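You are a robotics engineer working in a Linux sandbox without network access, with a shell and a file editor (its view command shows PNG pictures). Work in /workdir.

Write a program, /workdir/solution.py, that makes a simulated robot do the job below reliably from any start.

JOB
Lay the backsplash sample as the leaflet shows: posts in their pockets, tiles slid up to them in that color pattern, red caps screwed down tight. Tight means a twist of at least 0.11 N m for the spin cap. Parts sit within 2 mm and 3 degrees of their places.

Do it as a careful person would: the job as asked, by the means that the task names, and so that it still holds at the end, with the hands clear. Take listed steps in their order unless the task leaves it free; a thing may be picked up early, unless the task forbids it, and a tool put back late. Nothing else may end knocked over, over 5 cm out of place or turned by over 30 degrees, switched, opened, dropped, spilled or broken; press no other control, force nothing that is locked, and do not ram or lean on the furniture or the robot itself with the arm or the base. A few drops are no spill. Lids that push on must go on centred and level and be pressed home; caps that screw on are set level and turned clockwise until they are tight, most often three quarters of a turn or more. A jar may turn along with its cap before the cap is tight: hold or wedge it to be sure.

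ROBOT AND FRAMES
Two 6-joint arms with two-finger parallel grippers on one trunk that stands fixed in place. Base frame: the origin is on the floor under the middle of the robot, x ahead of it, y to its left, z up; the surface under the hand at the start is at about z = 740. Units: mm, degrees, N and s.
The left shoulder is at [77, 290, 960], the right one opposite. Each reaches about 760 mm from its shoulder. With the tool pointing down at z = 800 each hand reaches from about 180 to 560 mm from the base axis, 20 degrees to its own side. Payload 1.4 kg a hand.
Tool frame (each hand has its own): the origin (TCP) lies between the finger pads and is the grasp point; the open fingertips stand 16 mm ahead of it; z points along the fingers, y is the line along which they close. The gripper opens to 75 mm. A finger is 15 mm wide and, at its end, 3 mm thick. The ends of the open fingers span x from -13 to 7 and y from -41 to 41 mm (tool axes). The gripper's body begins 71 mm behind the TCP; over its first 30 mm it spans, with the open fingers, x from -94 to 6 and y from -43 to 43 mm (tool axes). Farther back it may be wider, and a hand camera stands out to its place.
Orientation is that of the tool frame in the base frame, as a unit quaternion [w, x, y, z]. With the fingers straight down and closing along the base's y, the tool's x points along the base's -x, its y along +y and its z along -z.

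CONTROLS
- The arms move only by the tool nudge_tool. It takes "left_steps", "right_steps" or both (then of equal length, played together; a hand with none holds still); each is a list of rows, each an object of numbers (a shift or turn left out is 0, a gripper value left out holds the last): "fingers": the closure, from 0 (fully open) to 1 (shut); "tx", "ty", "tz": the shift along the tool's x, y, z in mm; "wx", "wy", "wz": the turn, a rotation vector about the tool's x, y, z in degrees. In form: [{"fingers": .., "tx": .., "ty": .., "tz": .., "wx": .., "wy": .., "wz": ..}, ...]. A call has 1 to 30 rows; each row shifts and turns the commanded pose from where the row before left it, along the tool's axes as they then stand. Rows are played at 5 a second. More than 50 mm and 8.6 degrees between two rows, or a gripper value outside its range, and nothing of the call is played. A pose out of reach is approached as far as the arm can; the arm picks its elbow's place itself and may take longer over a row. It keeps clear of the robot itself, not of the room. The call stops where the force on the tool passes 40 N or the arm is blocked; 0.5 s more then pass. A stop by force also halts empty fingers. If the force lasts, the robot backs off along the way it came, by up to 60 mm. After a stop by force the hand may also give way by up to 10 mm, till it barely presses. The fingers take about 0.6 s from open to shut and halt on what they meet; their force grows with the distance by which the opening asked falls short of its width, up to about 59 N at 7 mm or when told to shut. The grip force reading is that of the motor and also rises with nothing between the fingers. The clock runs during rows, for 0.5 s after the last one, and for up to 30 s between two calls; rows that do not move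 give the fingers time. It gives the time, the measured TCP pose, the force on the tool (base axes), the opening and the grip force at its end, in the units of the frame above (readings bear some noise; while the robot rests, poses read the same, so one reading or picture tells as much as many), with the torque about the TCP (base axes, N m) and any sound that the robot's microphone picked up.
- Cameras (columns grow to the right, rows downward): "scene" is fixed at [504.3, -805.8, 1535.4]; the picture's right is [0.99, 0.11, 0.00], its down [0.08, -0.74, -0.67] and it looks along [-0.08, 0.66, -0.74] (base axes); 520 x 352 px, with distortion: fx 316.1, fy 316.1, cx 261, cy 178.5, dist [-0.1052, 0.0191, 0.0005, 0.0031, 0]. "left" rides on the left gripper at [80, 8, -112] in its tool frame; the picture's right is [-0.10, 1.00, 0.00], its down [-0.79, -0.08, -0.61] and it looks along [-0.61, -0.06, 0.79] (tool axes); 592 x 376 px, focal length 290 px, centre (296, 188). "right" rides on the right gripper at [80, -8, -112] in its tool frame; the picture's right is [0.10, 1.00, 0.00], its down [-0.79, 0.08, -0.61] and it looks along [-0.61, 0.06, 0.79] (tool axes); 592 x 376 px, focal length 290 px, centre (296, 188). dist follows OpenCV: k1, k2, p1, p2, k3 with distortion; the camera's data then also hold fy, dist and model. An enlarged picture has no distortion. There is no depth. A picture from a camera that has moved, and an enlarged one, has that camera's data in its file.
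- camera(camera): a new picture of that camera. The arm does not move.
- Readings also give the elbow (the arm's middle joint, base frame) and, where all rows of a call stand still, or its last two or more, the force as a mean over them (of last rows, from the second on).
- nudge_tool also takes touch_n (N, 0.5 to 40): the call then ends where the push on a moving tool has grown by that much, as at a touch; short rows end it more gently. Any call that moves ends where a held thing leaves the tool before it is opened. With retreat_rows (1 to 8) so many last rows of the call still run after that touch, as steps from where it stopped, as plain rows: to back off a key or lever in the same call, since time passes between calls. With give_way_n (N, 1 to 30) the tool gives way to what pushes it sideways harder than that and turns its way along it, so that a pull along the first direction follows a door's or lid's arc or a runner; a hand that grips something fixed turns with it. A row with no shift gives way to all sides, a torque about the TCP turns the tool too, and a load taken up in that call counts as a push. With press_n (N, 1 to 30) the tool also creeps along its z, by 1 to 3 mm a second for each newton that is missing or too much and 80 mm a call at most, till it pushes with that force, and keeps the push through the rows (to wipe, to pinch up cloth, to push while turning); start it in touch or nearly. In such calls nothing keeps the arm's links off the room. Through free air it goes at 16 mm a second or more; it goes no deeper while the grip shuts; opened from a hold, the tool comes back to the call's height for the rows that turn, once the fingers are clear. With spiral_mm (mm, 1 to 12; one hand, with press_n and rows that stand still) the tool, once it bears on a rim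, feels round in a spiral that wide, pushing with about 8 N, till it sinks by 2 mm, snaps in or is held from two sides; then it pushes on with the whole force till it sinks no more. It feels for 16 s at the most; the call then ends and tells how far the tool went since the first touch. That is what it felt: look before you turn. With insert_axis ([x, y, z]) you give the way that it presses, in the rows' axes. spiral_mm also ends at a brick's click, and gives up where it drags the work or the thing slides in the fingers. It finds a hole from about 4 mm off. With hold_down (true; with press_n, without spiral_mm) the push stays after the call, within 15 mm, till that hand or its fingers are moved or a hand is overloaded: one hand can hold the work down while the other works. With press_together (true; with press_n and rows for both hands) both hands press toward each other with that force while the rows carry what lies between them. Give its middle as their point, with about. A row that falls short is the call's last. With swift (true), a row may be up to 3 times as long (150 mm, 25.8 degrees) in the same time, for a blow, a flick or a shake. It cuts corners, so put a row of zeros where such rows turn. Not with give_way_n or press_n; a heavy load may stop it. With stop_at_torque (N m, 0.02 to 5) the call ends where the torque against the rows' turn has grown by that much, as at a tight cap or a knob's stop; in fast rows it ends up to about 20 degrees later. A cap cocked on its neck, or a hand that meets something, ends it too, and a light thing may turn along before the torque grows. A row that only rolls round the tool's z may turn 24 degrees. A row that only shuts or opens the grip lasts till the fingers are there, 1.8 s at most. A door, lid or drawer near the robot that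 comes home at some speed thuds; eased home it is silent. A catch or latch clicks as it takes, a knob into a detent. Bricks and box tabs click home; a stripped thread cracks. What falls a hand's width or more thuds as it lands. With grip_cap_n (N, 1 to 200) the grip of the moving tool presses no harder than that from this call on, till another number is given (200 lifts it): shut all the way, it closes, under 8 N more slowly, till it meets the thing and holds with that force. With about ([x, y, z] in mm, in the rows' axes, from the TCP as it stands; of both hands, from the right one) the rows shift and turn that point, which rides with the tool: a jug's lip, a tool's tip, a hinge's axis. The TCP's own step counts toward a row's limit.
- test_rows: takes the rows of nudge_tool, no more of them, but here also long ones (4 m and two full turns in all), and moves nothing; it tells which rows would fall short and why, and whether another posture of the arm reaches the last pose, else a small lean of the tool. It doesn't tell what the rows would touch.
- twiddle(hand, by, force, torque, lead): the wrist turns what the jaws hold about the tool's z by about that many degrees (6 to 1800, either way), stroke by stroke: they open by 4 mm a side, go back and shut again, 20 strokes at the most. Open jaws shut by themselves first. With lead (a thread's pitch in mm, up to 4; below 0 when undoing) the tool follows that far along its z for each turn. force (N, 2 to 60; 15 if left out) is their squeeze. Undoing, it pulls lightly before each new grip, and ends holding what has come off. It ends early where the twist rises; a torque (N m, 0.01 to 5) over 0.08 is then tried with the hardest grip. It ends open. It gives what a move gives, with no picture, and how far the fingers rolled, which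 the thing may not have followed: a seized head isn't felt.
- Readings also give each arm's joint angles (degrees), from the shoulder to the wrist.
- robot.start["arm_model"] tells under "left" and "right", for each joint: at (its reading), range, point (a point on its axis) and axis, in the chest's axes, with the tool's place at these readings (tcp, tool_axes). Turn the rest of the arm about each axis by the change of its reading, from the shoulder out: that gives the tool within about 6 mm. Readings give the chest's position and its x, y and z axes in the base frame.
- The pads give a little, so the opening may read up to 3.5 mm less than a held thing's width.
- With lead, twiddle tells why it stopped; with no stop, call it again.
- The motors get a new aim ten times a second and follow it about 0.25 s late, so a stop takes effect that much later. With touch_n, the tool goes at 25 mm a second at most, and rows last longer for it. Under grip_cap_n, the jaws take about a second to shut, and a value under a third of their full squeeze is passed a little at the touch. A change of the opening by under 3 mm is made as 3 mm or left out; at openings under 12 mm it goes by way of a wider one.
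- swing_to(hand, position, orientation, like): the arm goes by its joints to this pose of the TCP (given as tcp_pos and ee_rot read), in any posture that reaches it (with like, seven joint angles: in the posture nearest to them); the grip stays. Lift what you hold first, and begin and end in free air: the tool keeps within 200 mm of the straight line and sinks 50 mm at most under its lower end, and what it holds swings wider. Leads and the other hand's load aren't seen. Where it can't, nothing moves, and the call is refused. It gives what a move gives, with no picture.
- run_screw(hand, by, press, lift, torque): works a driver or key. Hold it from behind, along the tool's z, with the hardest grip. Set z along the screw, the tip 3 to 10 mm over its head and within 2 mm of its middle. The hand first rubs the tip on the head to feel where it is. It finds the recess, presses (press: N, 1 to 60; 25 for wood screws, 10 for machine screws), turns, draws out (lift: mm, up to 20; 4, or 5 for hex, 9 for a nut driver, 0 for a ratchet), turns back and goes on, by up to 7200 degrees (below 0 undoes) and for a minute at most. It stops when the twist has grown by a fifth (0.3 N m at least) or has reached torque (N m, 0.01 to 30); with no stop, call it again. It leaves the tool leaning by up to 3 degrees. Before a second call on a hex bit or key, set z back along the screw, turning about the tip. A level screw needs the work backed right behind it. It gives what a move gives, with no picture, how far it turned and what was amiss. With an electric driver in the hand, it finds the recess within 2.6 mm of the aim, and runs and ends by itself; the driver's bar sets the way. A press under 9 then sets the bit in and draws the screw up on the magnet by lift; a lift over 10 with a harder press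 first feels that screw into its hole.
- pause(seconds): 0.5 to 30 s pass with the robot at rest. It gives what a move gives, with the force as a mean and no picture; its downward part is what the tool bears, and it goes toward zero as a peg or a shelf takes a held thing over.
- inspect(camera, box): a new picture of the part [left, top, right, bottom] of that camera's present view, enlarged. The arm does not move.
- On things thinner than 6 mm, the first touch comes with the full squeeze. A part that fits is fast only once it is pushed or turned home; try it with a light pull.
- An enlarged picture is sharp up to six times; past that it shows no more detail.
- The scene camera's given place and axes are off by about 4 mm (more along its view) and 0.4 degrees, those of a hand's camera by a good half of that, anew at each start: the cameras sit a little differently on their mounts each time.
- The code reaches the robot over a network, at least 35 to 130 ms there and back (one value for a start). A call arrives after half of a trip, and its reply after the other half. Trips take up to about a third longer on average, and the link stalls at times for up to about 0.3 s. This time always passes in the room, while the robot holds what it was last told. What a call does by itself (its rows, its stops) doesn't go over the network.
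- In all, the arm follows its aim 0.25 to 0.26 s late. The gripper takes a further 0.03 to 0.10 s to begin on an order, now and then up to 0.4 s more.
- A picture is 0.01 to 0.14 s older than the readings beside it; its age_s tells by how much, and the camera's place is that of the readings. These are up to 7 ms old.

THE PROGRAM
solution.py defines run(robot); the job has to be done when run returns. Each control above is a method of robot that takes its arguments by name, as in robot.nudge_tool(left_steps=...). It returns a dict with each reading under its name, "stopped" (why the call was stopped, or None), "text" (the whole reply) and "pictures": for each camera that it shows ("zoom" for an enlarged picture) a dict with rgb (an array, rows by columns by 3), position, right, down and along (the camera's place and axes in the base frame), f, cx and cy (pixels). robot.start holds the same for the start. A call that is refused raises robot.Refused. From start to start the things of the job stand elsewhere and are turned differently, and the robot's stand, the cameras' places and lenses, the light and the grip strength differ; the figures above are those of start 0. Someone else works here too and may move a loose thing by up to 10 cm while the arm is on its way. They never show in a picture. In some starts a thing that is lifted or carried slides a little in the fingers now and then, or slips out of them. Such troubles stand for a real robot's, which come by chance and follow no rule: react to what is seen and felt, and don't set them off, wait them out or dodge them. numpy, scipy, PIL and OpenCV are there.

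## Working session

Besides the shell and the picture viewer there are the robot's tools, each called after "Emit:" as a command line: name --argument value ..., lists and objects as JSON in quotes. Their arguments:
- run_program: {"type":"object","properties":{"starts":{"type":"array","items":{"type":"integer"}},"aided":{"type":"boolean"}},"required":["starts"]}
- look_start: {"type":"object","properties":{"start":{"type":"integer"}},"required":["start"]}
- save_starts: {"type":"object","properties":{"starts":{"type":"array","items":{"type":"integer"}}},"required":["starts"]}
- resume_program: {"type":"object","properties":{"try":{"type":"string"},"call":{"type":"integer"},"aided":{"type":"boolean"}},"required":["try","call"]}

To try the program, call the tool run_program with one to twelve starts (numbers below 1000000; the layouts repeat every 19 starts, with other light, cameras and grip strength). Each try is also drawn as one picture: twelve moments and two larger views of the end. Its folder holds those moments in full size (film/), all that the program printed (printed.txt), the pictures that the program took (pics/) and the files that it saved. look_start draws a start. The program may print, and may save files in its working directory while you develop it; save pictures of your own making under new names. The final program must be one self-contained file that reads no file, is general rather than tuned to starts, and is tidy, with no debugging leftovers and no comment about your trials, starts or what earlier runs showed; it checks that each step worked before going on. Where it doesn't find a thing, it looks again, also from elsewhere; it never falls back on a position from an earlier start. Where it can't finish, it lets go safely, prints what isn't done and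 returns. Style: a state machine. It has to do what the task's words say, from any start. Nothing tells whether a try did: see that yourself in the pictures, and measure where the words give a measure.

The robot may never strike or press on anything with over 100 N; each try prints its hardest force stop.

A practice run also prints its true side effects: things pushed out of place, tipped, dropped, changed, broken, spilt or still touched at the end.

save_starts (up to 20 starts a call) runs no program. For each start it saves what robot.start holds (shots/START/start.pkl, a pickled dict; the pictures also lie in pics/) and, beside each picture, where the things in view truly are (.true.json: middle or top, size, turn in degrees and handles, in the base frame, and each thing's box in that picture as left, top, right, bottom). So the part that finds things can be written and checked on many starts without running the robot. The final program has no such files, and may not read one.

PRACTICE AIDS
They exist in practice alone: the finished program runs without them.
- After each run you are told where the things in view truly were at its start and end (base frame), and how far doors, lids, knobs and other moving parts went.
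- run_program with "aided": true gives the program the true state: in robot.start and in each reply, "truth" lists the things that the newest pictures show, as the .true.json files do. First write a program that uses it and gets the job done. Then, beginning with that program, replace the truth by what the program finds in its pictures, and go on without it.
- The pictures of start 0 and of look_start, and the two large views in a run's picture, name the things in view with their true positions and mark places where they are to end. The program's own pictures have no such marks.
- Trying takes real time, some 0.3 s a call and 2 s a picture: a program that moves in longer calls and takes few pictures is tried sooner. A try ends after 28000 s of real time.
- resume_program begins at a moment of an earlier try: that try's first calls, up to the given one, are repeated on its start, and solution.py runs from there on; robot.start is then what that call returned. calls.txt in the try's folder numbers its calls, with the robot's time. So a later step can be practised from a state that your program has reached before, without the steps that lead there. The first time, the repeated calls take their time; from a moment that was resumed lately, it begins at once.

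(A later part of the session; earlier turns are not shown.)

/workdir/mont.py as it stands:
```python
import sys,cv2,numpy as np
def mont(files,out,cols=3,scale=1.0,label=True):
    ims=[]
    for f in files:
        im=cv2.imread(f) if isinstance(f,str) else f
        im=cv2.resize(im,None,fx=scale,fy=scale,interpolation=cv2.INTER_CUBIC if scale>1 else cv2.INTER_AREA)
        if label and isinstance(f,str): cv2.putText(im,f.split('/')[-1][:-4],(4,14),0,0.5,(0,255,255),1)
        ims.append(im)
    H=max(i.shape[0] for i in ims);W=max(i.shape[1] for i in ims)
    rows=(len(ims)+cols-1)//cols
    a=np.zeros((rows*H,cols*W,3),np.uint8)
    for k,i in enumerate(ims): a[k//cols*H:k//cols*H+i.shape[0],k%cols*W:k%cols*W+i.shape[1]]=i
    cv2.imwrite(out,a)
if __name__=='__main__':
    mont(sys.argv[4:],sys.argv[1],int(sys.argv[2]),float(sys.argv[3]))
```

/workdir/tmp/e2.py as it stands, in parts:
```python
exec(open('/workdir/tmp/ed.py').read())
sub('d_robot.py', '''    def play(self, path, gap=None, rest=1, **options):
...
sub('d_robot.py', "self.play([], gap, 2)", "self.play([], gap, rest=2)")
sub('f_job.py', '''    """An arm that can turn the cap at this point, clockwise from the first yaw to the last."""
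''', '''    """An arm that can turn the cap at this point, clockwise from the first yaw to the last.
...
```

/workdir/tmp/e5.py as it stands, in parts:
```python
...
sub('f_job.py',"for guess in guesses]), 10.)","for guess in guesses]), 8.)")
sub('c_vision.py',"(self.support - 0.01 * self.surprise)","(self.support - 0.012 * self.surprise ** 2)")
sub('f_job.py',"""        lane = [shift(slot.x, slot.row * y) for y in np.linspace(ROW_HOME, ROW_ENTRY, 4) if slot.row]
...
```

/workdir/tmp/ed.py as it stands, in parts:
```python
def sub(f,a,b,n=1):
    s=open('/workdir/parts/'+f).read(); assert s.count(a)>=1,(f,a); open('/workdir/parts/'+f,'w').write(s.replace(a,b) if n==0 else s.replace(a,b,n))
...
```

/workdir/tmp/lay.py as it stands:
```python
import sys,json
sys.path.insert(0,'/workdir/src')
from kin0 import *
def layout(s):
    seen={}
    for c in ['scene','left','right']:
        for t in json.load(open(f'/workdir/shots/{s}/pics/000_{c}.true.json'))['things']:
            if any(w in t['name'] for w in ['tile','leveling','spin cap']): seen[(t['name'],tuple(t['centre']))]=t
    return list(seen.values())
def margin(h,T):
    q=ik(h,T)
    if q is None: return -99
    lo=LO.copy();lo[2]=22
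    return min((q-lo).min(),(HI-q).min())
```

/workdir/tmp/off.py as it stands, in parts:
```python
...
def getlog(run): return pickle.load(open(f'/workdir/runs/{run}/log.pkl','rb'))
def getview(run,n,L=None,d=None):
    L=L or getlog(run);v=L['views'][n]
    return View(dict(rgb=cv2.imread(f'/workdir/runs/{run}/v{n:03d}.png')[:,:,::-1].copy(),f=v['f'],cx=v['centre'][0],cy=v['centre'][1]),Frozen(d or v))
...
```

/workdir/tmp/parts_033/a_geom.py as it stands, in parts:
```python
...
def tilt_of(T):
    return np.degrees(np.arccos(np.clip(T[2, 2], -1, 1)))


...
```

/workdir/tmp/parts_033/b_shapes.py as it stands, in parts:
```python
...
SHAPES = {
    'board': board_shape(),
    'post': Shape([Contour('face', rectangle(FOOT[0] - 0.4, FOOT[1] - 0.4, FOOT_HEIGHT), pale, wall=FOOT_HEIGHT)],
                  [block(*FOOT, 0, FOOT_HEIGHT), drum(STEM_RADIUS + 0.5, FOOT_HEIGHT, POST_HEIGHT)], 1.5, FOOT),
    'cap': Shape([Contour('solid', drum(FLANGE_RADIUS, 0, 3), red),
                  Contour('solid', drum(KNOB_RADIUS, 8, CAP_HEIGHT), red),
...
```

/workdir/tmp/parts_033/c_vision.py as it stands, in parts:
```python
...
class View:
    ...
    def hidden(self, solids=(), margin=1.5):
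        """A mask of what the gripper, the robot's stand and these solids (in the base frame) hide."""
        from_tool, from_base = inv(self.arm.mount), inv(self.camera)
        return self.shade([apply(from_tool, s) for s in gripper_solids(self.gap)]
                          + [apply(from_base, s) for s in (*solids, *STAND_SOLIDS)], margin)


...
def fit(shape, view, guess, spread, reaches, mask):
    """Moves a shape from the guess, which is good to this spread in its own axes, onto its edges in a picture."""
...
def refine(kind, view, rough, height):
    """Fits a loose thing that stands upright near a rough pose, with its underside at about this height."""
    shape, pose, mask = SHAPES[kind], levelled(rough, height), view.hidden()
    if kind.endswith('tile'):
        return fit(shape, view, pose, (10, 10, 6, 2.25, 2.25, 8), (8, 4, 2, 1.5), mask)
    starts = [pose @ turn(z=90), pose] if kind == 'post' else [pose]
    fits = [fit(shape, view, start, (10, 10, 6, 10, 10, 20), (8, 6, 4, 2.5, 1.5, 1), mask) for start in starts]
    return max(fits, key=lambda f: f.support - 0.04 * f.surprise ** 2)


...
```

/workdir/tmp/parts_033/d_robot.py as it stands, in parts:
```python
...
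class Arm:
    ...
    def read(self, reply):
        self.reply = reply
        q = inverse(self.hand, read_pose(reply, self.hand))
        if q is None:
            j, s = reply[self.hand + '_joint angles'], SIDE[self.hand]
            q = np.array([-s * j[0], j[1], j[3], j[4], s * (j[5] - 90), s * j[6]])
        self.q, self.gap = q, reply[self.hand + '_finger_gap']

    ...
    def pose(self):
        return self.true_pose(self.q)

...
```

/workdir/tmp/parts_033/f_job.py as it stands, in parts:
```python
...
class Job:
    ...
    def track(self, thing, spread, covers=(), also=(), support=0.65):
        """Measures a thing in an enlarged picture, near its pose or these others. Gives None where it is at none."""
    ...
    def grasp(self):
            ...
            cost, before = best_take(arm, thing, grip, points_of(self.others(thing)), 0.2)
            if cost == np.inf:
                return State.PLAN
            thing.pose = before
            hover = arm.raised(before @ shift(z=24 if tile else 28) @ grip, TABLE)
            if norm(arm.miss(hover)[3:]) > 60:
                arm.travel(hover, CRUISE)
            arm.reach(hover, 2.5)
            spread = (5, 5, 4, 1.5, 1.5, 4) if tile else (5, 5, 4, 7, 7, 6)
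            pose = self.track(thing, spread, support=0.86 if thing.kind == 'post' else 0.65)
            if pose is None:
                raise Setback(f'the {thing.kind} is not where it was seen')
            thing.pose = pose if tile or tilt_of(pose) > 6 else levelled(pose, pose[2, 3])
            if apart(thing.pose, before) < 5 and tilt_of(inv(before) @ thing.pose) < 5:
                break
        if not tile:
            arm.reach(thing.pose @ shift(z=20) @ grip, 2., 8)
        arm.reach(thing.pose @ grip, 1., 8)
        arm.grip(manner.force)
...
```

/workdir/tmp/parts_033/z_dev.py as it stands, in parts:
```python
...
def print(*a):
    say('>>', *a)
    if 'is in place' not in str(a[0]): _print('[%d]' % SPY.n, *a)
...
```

```bash
cd /workdir; sed -n 112,145p runs/034_start178/log.txt | cut -c1-330; cat tmp/off.py
```

```text
[252 345s] route front right blue half tile from [ 428.1 -499.4  750.7] cost 0.00 right grip [-0.8  0.  17.7] pitch 0 
[252 345s] APPROACH right
[256 355s] GRASP right
[258 357s]  track blue ha [-0.4 -0.9  1.5  0.1  0.2  0. ] s1.00 l228 s1.00 l228 s1.00 l228
[261 361s] PUT right
[262 367s] !! nudge_tool {'stopped in row 28 (right hand)': 'the held thing left the tool; the commanded pose is now the measured one'} stopped in row 28 (right hand): the held thing left the tool; the commanded pose is now the measured one
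[262 367s] >> Setback in PUT: the right arm was stopped: stopped in row 28 (right hand): the held thing left the tool; the commanded pose is now the measured one.
[262 367s] RECOVER right
[263 368s] >> The blue half tile has left the hand.
[263 368s] SURVEY right
[269 377s] board [ 506.5 -167.6] -101.66 [('cap', 423, 209, 741, 1220), ('white h', 497, -503, 754, 1098), ('green l', 577, -503, 753, 1071), ('cap', 329, -413, 748, 590), ('blue ha', 425, -359, 741, 129)] rest []
[269 377s] route front right blue half tile from [ 425.9 -359.   741. ] cost 0.00 right grip [-0.8  0.  17.7] pitch 0 
[269 377s] APPROACH right
[272 383s] GRASP right
[274 385s]  track blue ha [ 0.1 -0.1 -0.5  1.1 -1.2  0.3] s0.76 l174 s0.76 l174 s0.76 l174
[281 394s] !! nudge_tool {'stops so far': '1, the hardest at 40 N', 'stopped in row 1 (right hand)': 'the force on the tool passed its limit at 40 N (the readings are from after the stop); the commanded pose is now the measured one'} stopped in row 1 (right hand): the force on the tool passed its limit at 40 N (the readings are 
[281 394s] >> Setback in GRASP: the right arm was stopped: stopped in row 1 (right hand): the force on the tool passed its limit at 40 N (the readings are from after the stop); the commanded pose is now the measured one.
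[281 394s] RECOVER right
[282 395s] !! nudge_tool {'stops so far': '1, the hardest at 40 N'} None
[283 396s] !! nudge_tool {'stops so far': '1, the hardest at 40 N'} None
[284 397s] !! nudge_tool {'stops so far': '1, the hardest at 40 N'} None
[285 399s] !! nudge_tool {'stops so far': '1, the hardest at 40 N'} None
[285 399s] route front right blue half tile from [ 423.6 -357.8  746.4] cost 6.00 right grip [-0.8  0.  17.7] pitch 0 
[285 399s] APPROACH right
[286 402s] !! nudge_tool {'stops so far': '1, the hardest at 40 N'} None
[287 403s] !! swing_to {'stops so far': '1, the hardest at 40 N'} None
[288 403s] GRASP right
[289 405s] !! nudge_tool {'stops so far': '1, the hardest at 40 N'} None
[290 406s] !! nudge_tool {'stops so far': '1, the hardest at 40 N'} None
[291 406s]  track blue ha [-0.1 -0.1 -0.3  2.1 -1.2  0.3] s0.80 l183 s0.80 l183 s0.80 l183
[292 407s] !! nudge_tool {'stops so far': '1, the hardest at 40 N'} None
[293 408s] !! nudge_tool {'stops so far': '1, the hardest at 40 N'} None
[294 409s] !! nudge_tool {'stops so far': '1, the hardest at 40 N'} None
[295 410s] !! nudge_tool {'stops so far': '1, the hardest at 40 N'} None
import sys,json,glob,pickle,os
sys.path.insert(0,'/workdir')
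from mont import mont
for p in ('a_geom','b_shapes','c_vision','d_robot','e_plan','f_job'): exec(open(f'/workdir/parts/{p}.py').read())
np.set_printoptions(precision=2,suppress=True,linewidth=190)
def reading_pose(r,h):
    q=r[h+'_ee_rot']; return frame(Rotation.from_quat([q[1],q[2],q[3],q[0]]).as_matrix(),r[h+'_tcp_pos'])
def loadpic(f):
    j=json.load(open(f[:-3]+'json'));j['rgb']=cv2.imread(f)[:,:,::-1].copy()
    R=np.array([j['right'],j['down'],j['along']]).T;U,_,V=np.linalg.svd(R)
    j['T']=frame(U@V,j['position']);return j
class FakeArm:
    def __init__(s,h,cal=None): s.hand=h;s.cal=cal;s.mount=None
    def true_pose(s,q): return forward(s.hand,q+(joint_error(q,s.cal.state[s.cal.TERMS[s.hand]]) if s.cal else 0))
def oldrun(run):
    log=pickle.load(open(run+'/log.pkl','rb'));cal=Calibration();arms={h:FakeArm(h,cal) for h in SIDE};views=[];truth={}
    files=[f for f in sorted(glob.glob(run+'/pics/*.png')) if '/000_' not in f];k=0
    for l in log:
        for t in l['r'].get('truth',[]): truth[(t['name'],tuple(t['centre']))]=t
        if 'left_tcp_pos' in l['r']: r=l['r']
        if l['name'] in('camera','inspect'):
            f=files[k];k+=1;h=l['args']['camera']
            if h=='scene': continue
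            j=loadpic(f);a=arms[h];a.q=inverse(h,reading_pose(r,h));a.gap=r[h+'_finger_gap']
            if a.mount is None: a.mount=inv(reading_pose(r,h))@j['T']
            v=View(j,a);v.file=f;v.given=inv(reading_pose(r,h))@j['T'];views.append(v)
    return arms,views,list(truth.values())
def draw(view,items,im=None,mask=True):
    if im is None:
        im=np.uint8(view.rgb[:,:,::-1]).copy()
        if mask: cv2.drawContours(im,cv2.findContours(view.hidden(),cv2.RETR_LIST,cv2.CHAIN_APPROX_NONE)[0],-1,(255,0,255),1)
    for kind,f in items:
        sh=SHAPES[kind];T=inv(view.camera)@f.pose
        for c in sh.contours:
            P,n=trace(c,T,view,sh.spacing*1.3);S=apply(T,P)
            for u in view.project(S[S[:,2]>30]):
                if 0<=u[0]<im.shape[1] and 0<=u[1]<im.shape[0]: im[int(u[1]):int(u[1])+1+(view.f>400),int(u[0]):int(u[0])+1+(view.f>400)]=(0,0,255) if kind!="cap" else (255,255,0)
        u=view.project(T[:3,3]);cv2.putText(im,'%s %.2f'%(kind[:7],f.support),(int(u[0])-20,int(u[1])),0,.4,(0,0,0),1)
    return im
def startview(run,h,arm):
    st=pickle.load(open(run+'/start.pkl','rb')) if os.path.exists(run+'/start.pkl') else pickle.load(open('/workdir/shots/0/start.pkl','rb'))
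    j=loadpic(f'{run}/pics/000_{h}.png');T=reading_pose(st,h);arm.q=inverse(h,T);arm.gap=st[h+'_finger_gap'];arm.mount=inv(T)@j['T'];arm.mount[:3,3]=(80,8*SIDE[h],-112)
    v=View(j,arm);f=fit(finger_shape(v.gap),[v],v.tool,(2,2,2,.25,.25,.25),(6,4,2,1),masks=[np.zeros((376,592),np.uint8)])
    arm.mount=inv(f.pose)@v.camera;return f
class Frozen:
    cast=np.ones(3,np.float32)
    def __init__(s,d): s.d=d;s.hand=d['hand'];s.mount=d['mount'];s.q=d['q'];s.gap=d['gap']
    def true_pose(s,q): return s.d['tool']
def getlog(run): return pickle.load(open(f'/workdir/runs/{run}/log.pkl','rb'))
def getview(run,n,L=None,d=None):
    L=L or getlog(run);v=L['views'][n]
    return View(dict(rgb=cv2.imread(f'/workdir/runs/{run}/v{n:03d}.png')[:,:,::-1].copy(),f=v['f'],cx=v['centre'][0],cy=v['centre'][1]),Frozen(d or v))
def overlay(run,n,L=None,last=2):
    L=L or getlog(run);F=[f for f in L['fits'] if f['kind'] and any(v['n']==n for v in f['views'])];im=None
    best={}
    for f in F: best[(f['kind'],tuple(np.round(f['res']['pose'][:2,3]/25)))]=f
    for f in best.values():
        v=getview(run,n,L,[v for v in f['views'] if v['n']==n][0]);im=draw(v,[(f['kind'],Fit(**f['res']))],im)
    if im is None: im=draw(getview(run,n,L),[])
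    cv2.putText(im,f'{run[4:]} {n}',(4,14),0,.5,(0,255,255),1);return im
```

```bash
cd /workdir/tmp; cat > t80.py <<'E'
from off import *
from multiprocessing import Pool
cv2.setNumThreads(1)
def one(run):
    try: L=getlog(run)
    except Exception: return []
    out=[];seen=set()
    for f in L['fits']:
        if f['kind'] and f['kind'].endswith('tile') and tuple(f['spread'])==(5,5,4,1.5,1.5,4):
            n=f['views'][0]['n']
            if n in seen: continue
            seen.add(n)
            v=getview(run,n,L,f['views'][0]);sh=SHAPES[f['kind']];mask=v.hidden()
            res=[]
            for sp in ((5,5,4,1.5,1.5,4),(6,6,8,10,10,5)):
                fs=[fit(sh,v,f['guess'],sp,r,mask) for r in ((2.5,1.5,1),(4,2.5,1.5,1),(8,6,4,2.5,1.5,1))]
                res.append(max(fs,key=lambda r:r.merit))
            a,b=res
            out.append((run,n,f['kind'],a.support,b.support,a.pose[2,3],b.pose[2,3],tilt_of(a.pose),tilt_of(b.pose),a.merit,b.merit))
    return out
runs=sorted(os.path.basename(r) for r in glob.glob('/workdir/runs/03[0124]_*'))
with Pool(4) as p: R=sum(p.map(one,runs),[])
print(len(R))
for r in R:
    if r[3]<0.92 or r[4]>r[3]+0.05: print(r[0],r[1],r[2][:8],'s %.2f %.2f z %.1f %.1f tilt %.1f %.1f merit %.0f %.0f'%r[3:])
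A=np.array([r[3:] for r in R if r[3]>=0.92]);print(np.percentile(A[:,5],[50,90,99,100]),np.percentile(A[:,4],[50,90,99,100]),np.percentile(abs(A[:,3]-A[:,2]),[50,90,99,100]))
E
time python3 t80.py
```

```text
327
031_start144 100 green lo s 0.90 0.90 z 756.9 756.9 tilt 0.8 0.7 merit 310 310
031_start144 121 green lo s 0.89 0.88 z 757.0 757.0 tilt 0.6 0.7 merit 303 299
034_start176 335 green lo s 0.91 0.91 z 757.9 758.0 tilt 2.4 2.5 merit 310 320
034_start178 274 blue hal s 0.76 1.00 z 746.3 747.5 tilt 5.8 13.6 merit 130 225
034_start178 291 blue hal s 0.80 1.00 z 745.7 746.6 tilt 6.6 13.0 merit 141 225
[ 0.62  1.4   8.25 12.95] [ 0.59  1.38  8.08 10.83] [0.01 0.11 0.47 1.82]
real	0m10.575s
user	0m20.258s
sys	0m0.328s
```

```bash
cd /workdir/tmp; cat t67.py; sed -i 's/(6,6,8,10,10,5)/(5,5,4,7,7,6)/' t80.py; python3 t80.py; nproc
```

```text
# benchmark of the first survey round
from off import *
import lay,time
from multiprocessing import Pool
cv2.setNumThreads(1)
KINDS={s.kind for s in SLOTS}
def first_round(run,balance=True):
    L=getlog(run);S=pickle.load(open(f'/workdir/runs/{run}/snaps.pkl','rb'))
    ns=sorted(S);n1=ns[1];st=S[n1][1]['cal']['state'];B=flat(*st[26:28],BOARD_TOP,st[28])
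    cal=Calibration();cal.state=st
    arms={}
    for d in S[n1][1]['arms']:
        a=Arm.__new__(Arm);a.__dict__.update(d);a.calibration=cal;a.cast=np.ones(3,np.float32);a.greys=[];arms[a.hand]=a
    views=[]
    for n in sorted(L['views']):
        if 0<n<=n1:
            v=getview(run,n,L);v.arm=arms[v.arm.hand];v.n=n;views.append(v)
    if balance:
        for v in views: v.arm.find_cast(v,B,[])
    return views,B,arms
def truth(run):
    return [({'leveling post':'post','spin cap':'cap'}.get(t['name'],t['name']),np.array(t['centre'])) for t in lay.layout(int(run.split('start')[1])%19)]
def one(a):
    run,bal=a;views,B,arms=first_round(run,bal);T=truth(run);out=[]
    for v in views:
        for kind,r in find_parts(v,KINDS):
            d=[(norm(c[:2]-r.pose[:2,3]),i) for i,(k,c) in enumerate(T) if k==kind];dd,i=min(d) if d else (999,-1)
            out.append(dict(run=run,n=v.n,kind=kind,fit=r.__dict__,d=dd,i=i))
    return run,out,{h:(arms[h].cast,len(arms[h].greys)) for h in arms}
RUNS=[]
seen=set()
for d in sorted(glob.glob('../runs/02[3-7]_*')+glob.glob('../runs/030_*')):
    s=d.split('start')[1]
    if s not in seen: seen.add(s);RUNS.append(os.path.basename(d))
def summary(R):
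    for kind in sorted(KINDS):
        tp=fp=miss=0;ms=[]
        for run,out,_ in R:
            o=[x for x in out if x['kind']==kind and x['fit']['support']>=0.8];T=truth(run)
            tp+=sum(x['d']<22 for x in o);fp+=sum(x['d']>=22 for x in o)
            m=[i for i,(k,c) in enumerate(T) if k==kind and not any(x['i']==i and x['d']<22 for x in o)];miss+=len(m);ms+=[run.split('start')[1]]*len(m)
        print(kind,'tp',tp,'fp',fp,'missed',miss,ms)
if __name__=='__main__':
    for tag in sys.argv[1:]:
        t=time.time()
        with Pool(2) as p: R=p.map(one,[(r,tag!='raw') for r in RUNS],1)
        pickle.dump(R,open(f'bench_{tag}.pkl','wb'));print(tag,len(R),time.time()-t);summary(R)
327
031_start144 100 green lo s 0.90 0.90 z 756.9 756.9 tilt 0.8 0.8 merit 310 310
031_start144 121 green lo s 0.89 0.88 z 757.0 757.0 tilt 0.6 0.7 merit 303 299
034_start176 335 green lo s 0.91 0.91 z 757.9 758.0 tilt 2.4 2.6 merit 310 319
034_start178 274 blue hal s 0.76 1.00 z 746.3 747.5 tilt 5.8 13.5 merit 130 221
034_start178 291 blue hal s 0.80 1.00 z 745.7 746.6 tilt 6.6 12.9 merit 141 223
[ 0.63  1.41  8.24 12.9 ] [ 0.59  1.38  8.08 10.83] [0.01 0.1  0.52 1.61]
2
```

```bash
cd /workdir/tmp; cat > t81.py <<'E'
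from off import *
run='034_start178';L=getlog(run);seen=set()
for f in L['fits']:
    n=f['views'][0]['n']
    if f['kind']=='blue half tile' and n in (266,269,272,288):
        v=getview(run,n,L,f['views'][0]);sh=SHAPES[f['kind']];mask=v.hidden()
        for t in (2.25,4,6,8):
            r=fit(sh,v,f['guess'],(10,10,6,t,t,8),(8,4,2,1.5),mask)
            print(n,t,r.pose[:3,3],'tilt %.1f s %.2f l %.0f sur %.1f'%(tilt_of(r.pose),r.support,r.length,r.surprise), f['guess'][:3,3])
E
python3 t81.py
```

```text
269 2.25 [ 425.91 -359.06  740.91] tilt 5.0 s 0.89 l 210 sur 3.1 [ 421.88 -359.56  754.  ]
269 4 [ 425.08 -358.04  743.84] tilt 13.4 s 1.00 l 237 sur 3.8 [ 421.88 -359.56  754.  ]
269 6 [ 424.84 -357.96  744.44] tilt 14.3 s 0.99 l 234 sur 2.9 [ 421.88 -359.56  754.  ]
269 8 [ 424.71 -357.94  744.75] tilt 14.6 s 0.99 l 234 sur 2.4 [ 421.88 -359.56  754.  ]
272 2.25 [ 423.44 -357.77  746.87] tilt 4.2 s 0.88 l 201 sur 2.2 [ 421.86 -358.46  754.  ]
272 4 [ 423.72 -357.1   746.64] tilt 10.3 s 1.00 l 228 sur 2.9 [ 421.86 -358.46  754.  ]
272 6 [ 423.64 -356.98  746.77] tilt 11.7 s 1.00 l 228 sur 2.3 [ 421.86 -358.46  754.  ]
272 8 [ 423.62 -356.95  746.82] tilt 12.2 s 1.00 l 228 sur 2.0 [ 421.86 -358.46  754.  ]
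288 2.25 [ 426.19 -364.41  745.83] tilt 4.3 s 0.88 l 198 sur 2.3 [ 423.86 -365.19  754.  ]
288 4 [ 426.2  -363.89  746.34] tilt 10.6 s 1.00 l 225 sur 2.9 [ 423.86 -365.19  754.  ]
288 6 [ 426.12 -363.82  746.54] tilt 11.6 s 1.00 l 225 sur 2.3 [ 423.86 -365.19  754.  ]
288 8 [ 426.08 -363.8   746.63] tilt 12.0 s 1.00 l 225 sur 2.0 [ 423.86 -365.19  754.  ]
```

```bash
cd /workdir; cp -r parts tmp/parts_034; cd tmp; python3 t67.py old; cd ..; python3 - <<'E'
exec(open('/workdir/tmp/ed.py').read())
sub('c_vision.py','''        return fit(shape, view, pose, (10, 10, 6, 2.25, 2.25, 8), (8, 4, 2, 1.5), mask)
''','''        level, leaning = (fit(shape, view, pose, (10, 10, 6, tilt, tilt, 8), (8, 4, 2, 1.5), mask) for tilt in (2.25, 8))
        return leaning if leaning.support > max(level.support + 0.06, 0.93) else level
''')
sub('c_vision.py','''    """Fits a loose thing that stands upright near a rough pose, with its underside at about this height."""''','''    """Fits a loose thing, face up, near a rough pose, with its underside at about this height. It may lean on an edge."""''')
sub('f_job.py','''            spread = (5, 5, 4, 1.5, 1.5, 4) if tile else (5, 5, 4, 7, 7, 6)
            pose = self.track(thing, spread, support=0.86 if thing.kind == 'post' else 0.65)
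''','''            pose = self.track(thing, (5, 5, 4, 7, 7, 6), support=0.86 if thing.kind == 'post' else 0.65)
''')
E
cd tmp; python3 t67.py new
```

```text
old 54 48.74279737472534
blue half tile tp 92 fp 0 missed 0 []
cap tp 229 fp 5 missed 2 ['62', '143']
green long tile tp 110 fp 8 missed 29 ['52', '53', '55', '61', '65', '66', '74', '59', '60', '62', '62', '71', '84', '85', '91', '93', '112', '118', '122', '123', '124', '116', '117', '129', '131', '137', '141', '143', '143']
post tp 236 fp 35 missed 0 []
white half tile tp 66 fp 25 missed 5 ['52', '71', '86', '91', '94']
white long tile tp 39 fp 3 missed 28 ['47', '48', '52', '55', '56', '61', '65', '66', '74', '62', '86', '105', '80', '84', '85', '93', '94', '112', '113', '118', '122', '123', '124', '130', '131', '141', '142', '143']
new 54 49.09572768211365
blue half tile tp 92 fp 0 missed 0 []
cap tp 229 fp 5 missed 2 ['62', '143']
green long tile tp 110 fp 8 missed 29 ['52', '53', '55', '61', '65', '66', '74', '59', '60', '62', '62', '71', '84', '85', '91', '93', '112', '118', '122', '123', '124', '116', '117', '129', '131', '137', '141', '143', '143']
post tp 236 fp 35 missed 0 []
white half tile tp 66 fp 25 missed 5 ['52', '71', '86', '91', '94']
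white long tile tp 39 fp 3 missed 28 ['47', '48', '52', '55', '56', '61', '65', '66', '74', '62', '86', '105', '80', '84', '85', '93', '94', '112', '113', '118', '122', '123', '124', '130', '131', '141', '142', '143']
```

```bash
cd /workdir; python3 - <<'E'
exec(open('/workdir/tmp/ed.py').read())
sub('c_vision.py','''    """Fits a loose thing, face up, near a rough pose, with its underside at about this height. It may lean on an edge."""''','''    """Fits a loose thing near a rough pose, with its underside at about this height. It may lean on an edge."""''')
E
./build.sh final; awk 'length>124' solution.py; diff solution.py tmp/final_033.py; cp solution.py tmp/final_035.py; tail -5 solution.py
```

```text
566c566
<     """Fits a loose thing near a rough pose, with its underside at about this height. It may lean on an edge."""
---
>     """Fits a loose thing that stands upright near a rough pose, with its underside at about this height."""
569,570c569
<         level, leaning = (fit(shape, view, pose, (10, 10, 6, tilt, tilt, 8), (8, 4, 2, 1.5), mask) for tilt in (2.25, 8))
<         return leaning if leaning.support > max(level.support + 0.06, 0.93) else level
---
>         return fit(shape, view, pose, (10, 10, 6, 2.25, 2.25, 8), (8, 4, 2, 1.5), mask)
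912,916c911,912
<     if kind == 'post':
<         return Handling(32., 9.5, 28., 35., (0, 180))
<     if kind == 'cap':
<         return Handling(44., 26.5, 44., 24., tuple(range(0, 360, 45)))
<     return Handling(62., 49., 59., 40., (0, 180))
---
>     return {'post': Handling(32., 9.5, 28., 35., (0, 180)),
>             'cap': Handling(44., 26.5, 44., 24., tuple(range(0, 360, 45)))}.get(kind, Handling(62., 49., 59., 40., (0, 180)))
1600c1596,1597
<             pose = self.track(thing, (5, 5, 4, 7, 7, 6), support=0.86 if thing.kind == 'post' else 0.65)
---
>             spread = (5, 5, 4, 1.5, 1.5, 4) if tile else (5, 5, 4, 7, 7, 6)
>             pose = self.track(thing, spread, support=0.86 if thing.kind == 'post' else 0.65)
        print('Not done: ' + ', '.join(left) + '.' if left else 'The sample is laid and both caps are tight.')


def run(robot):
    Job(robot).run()
```

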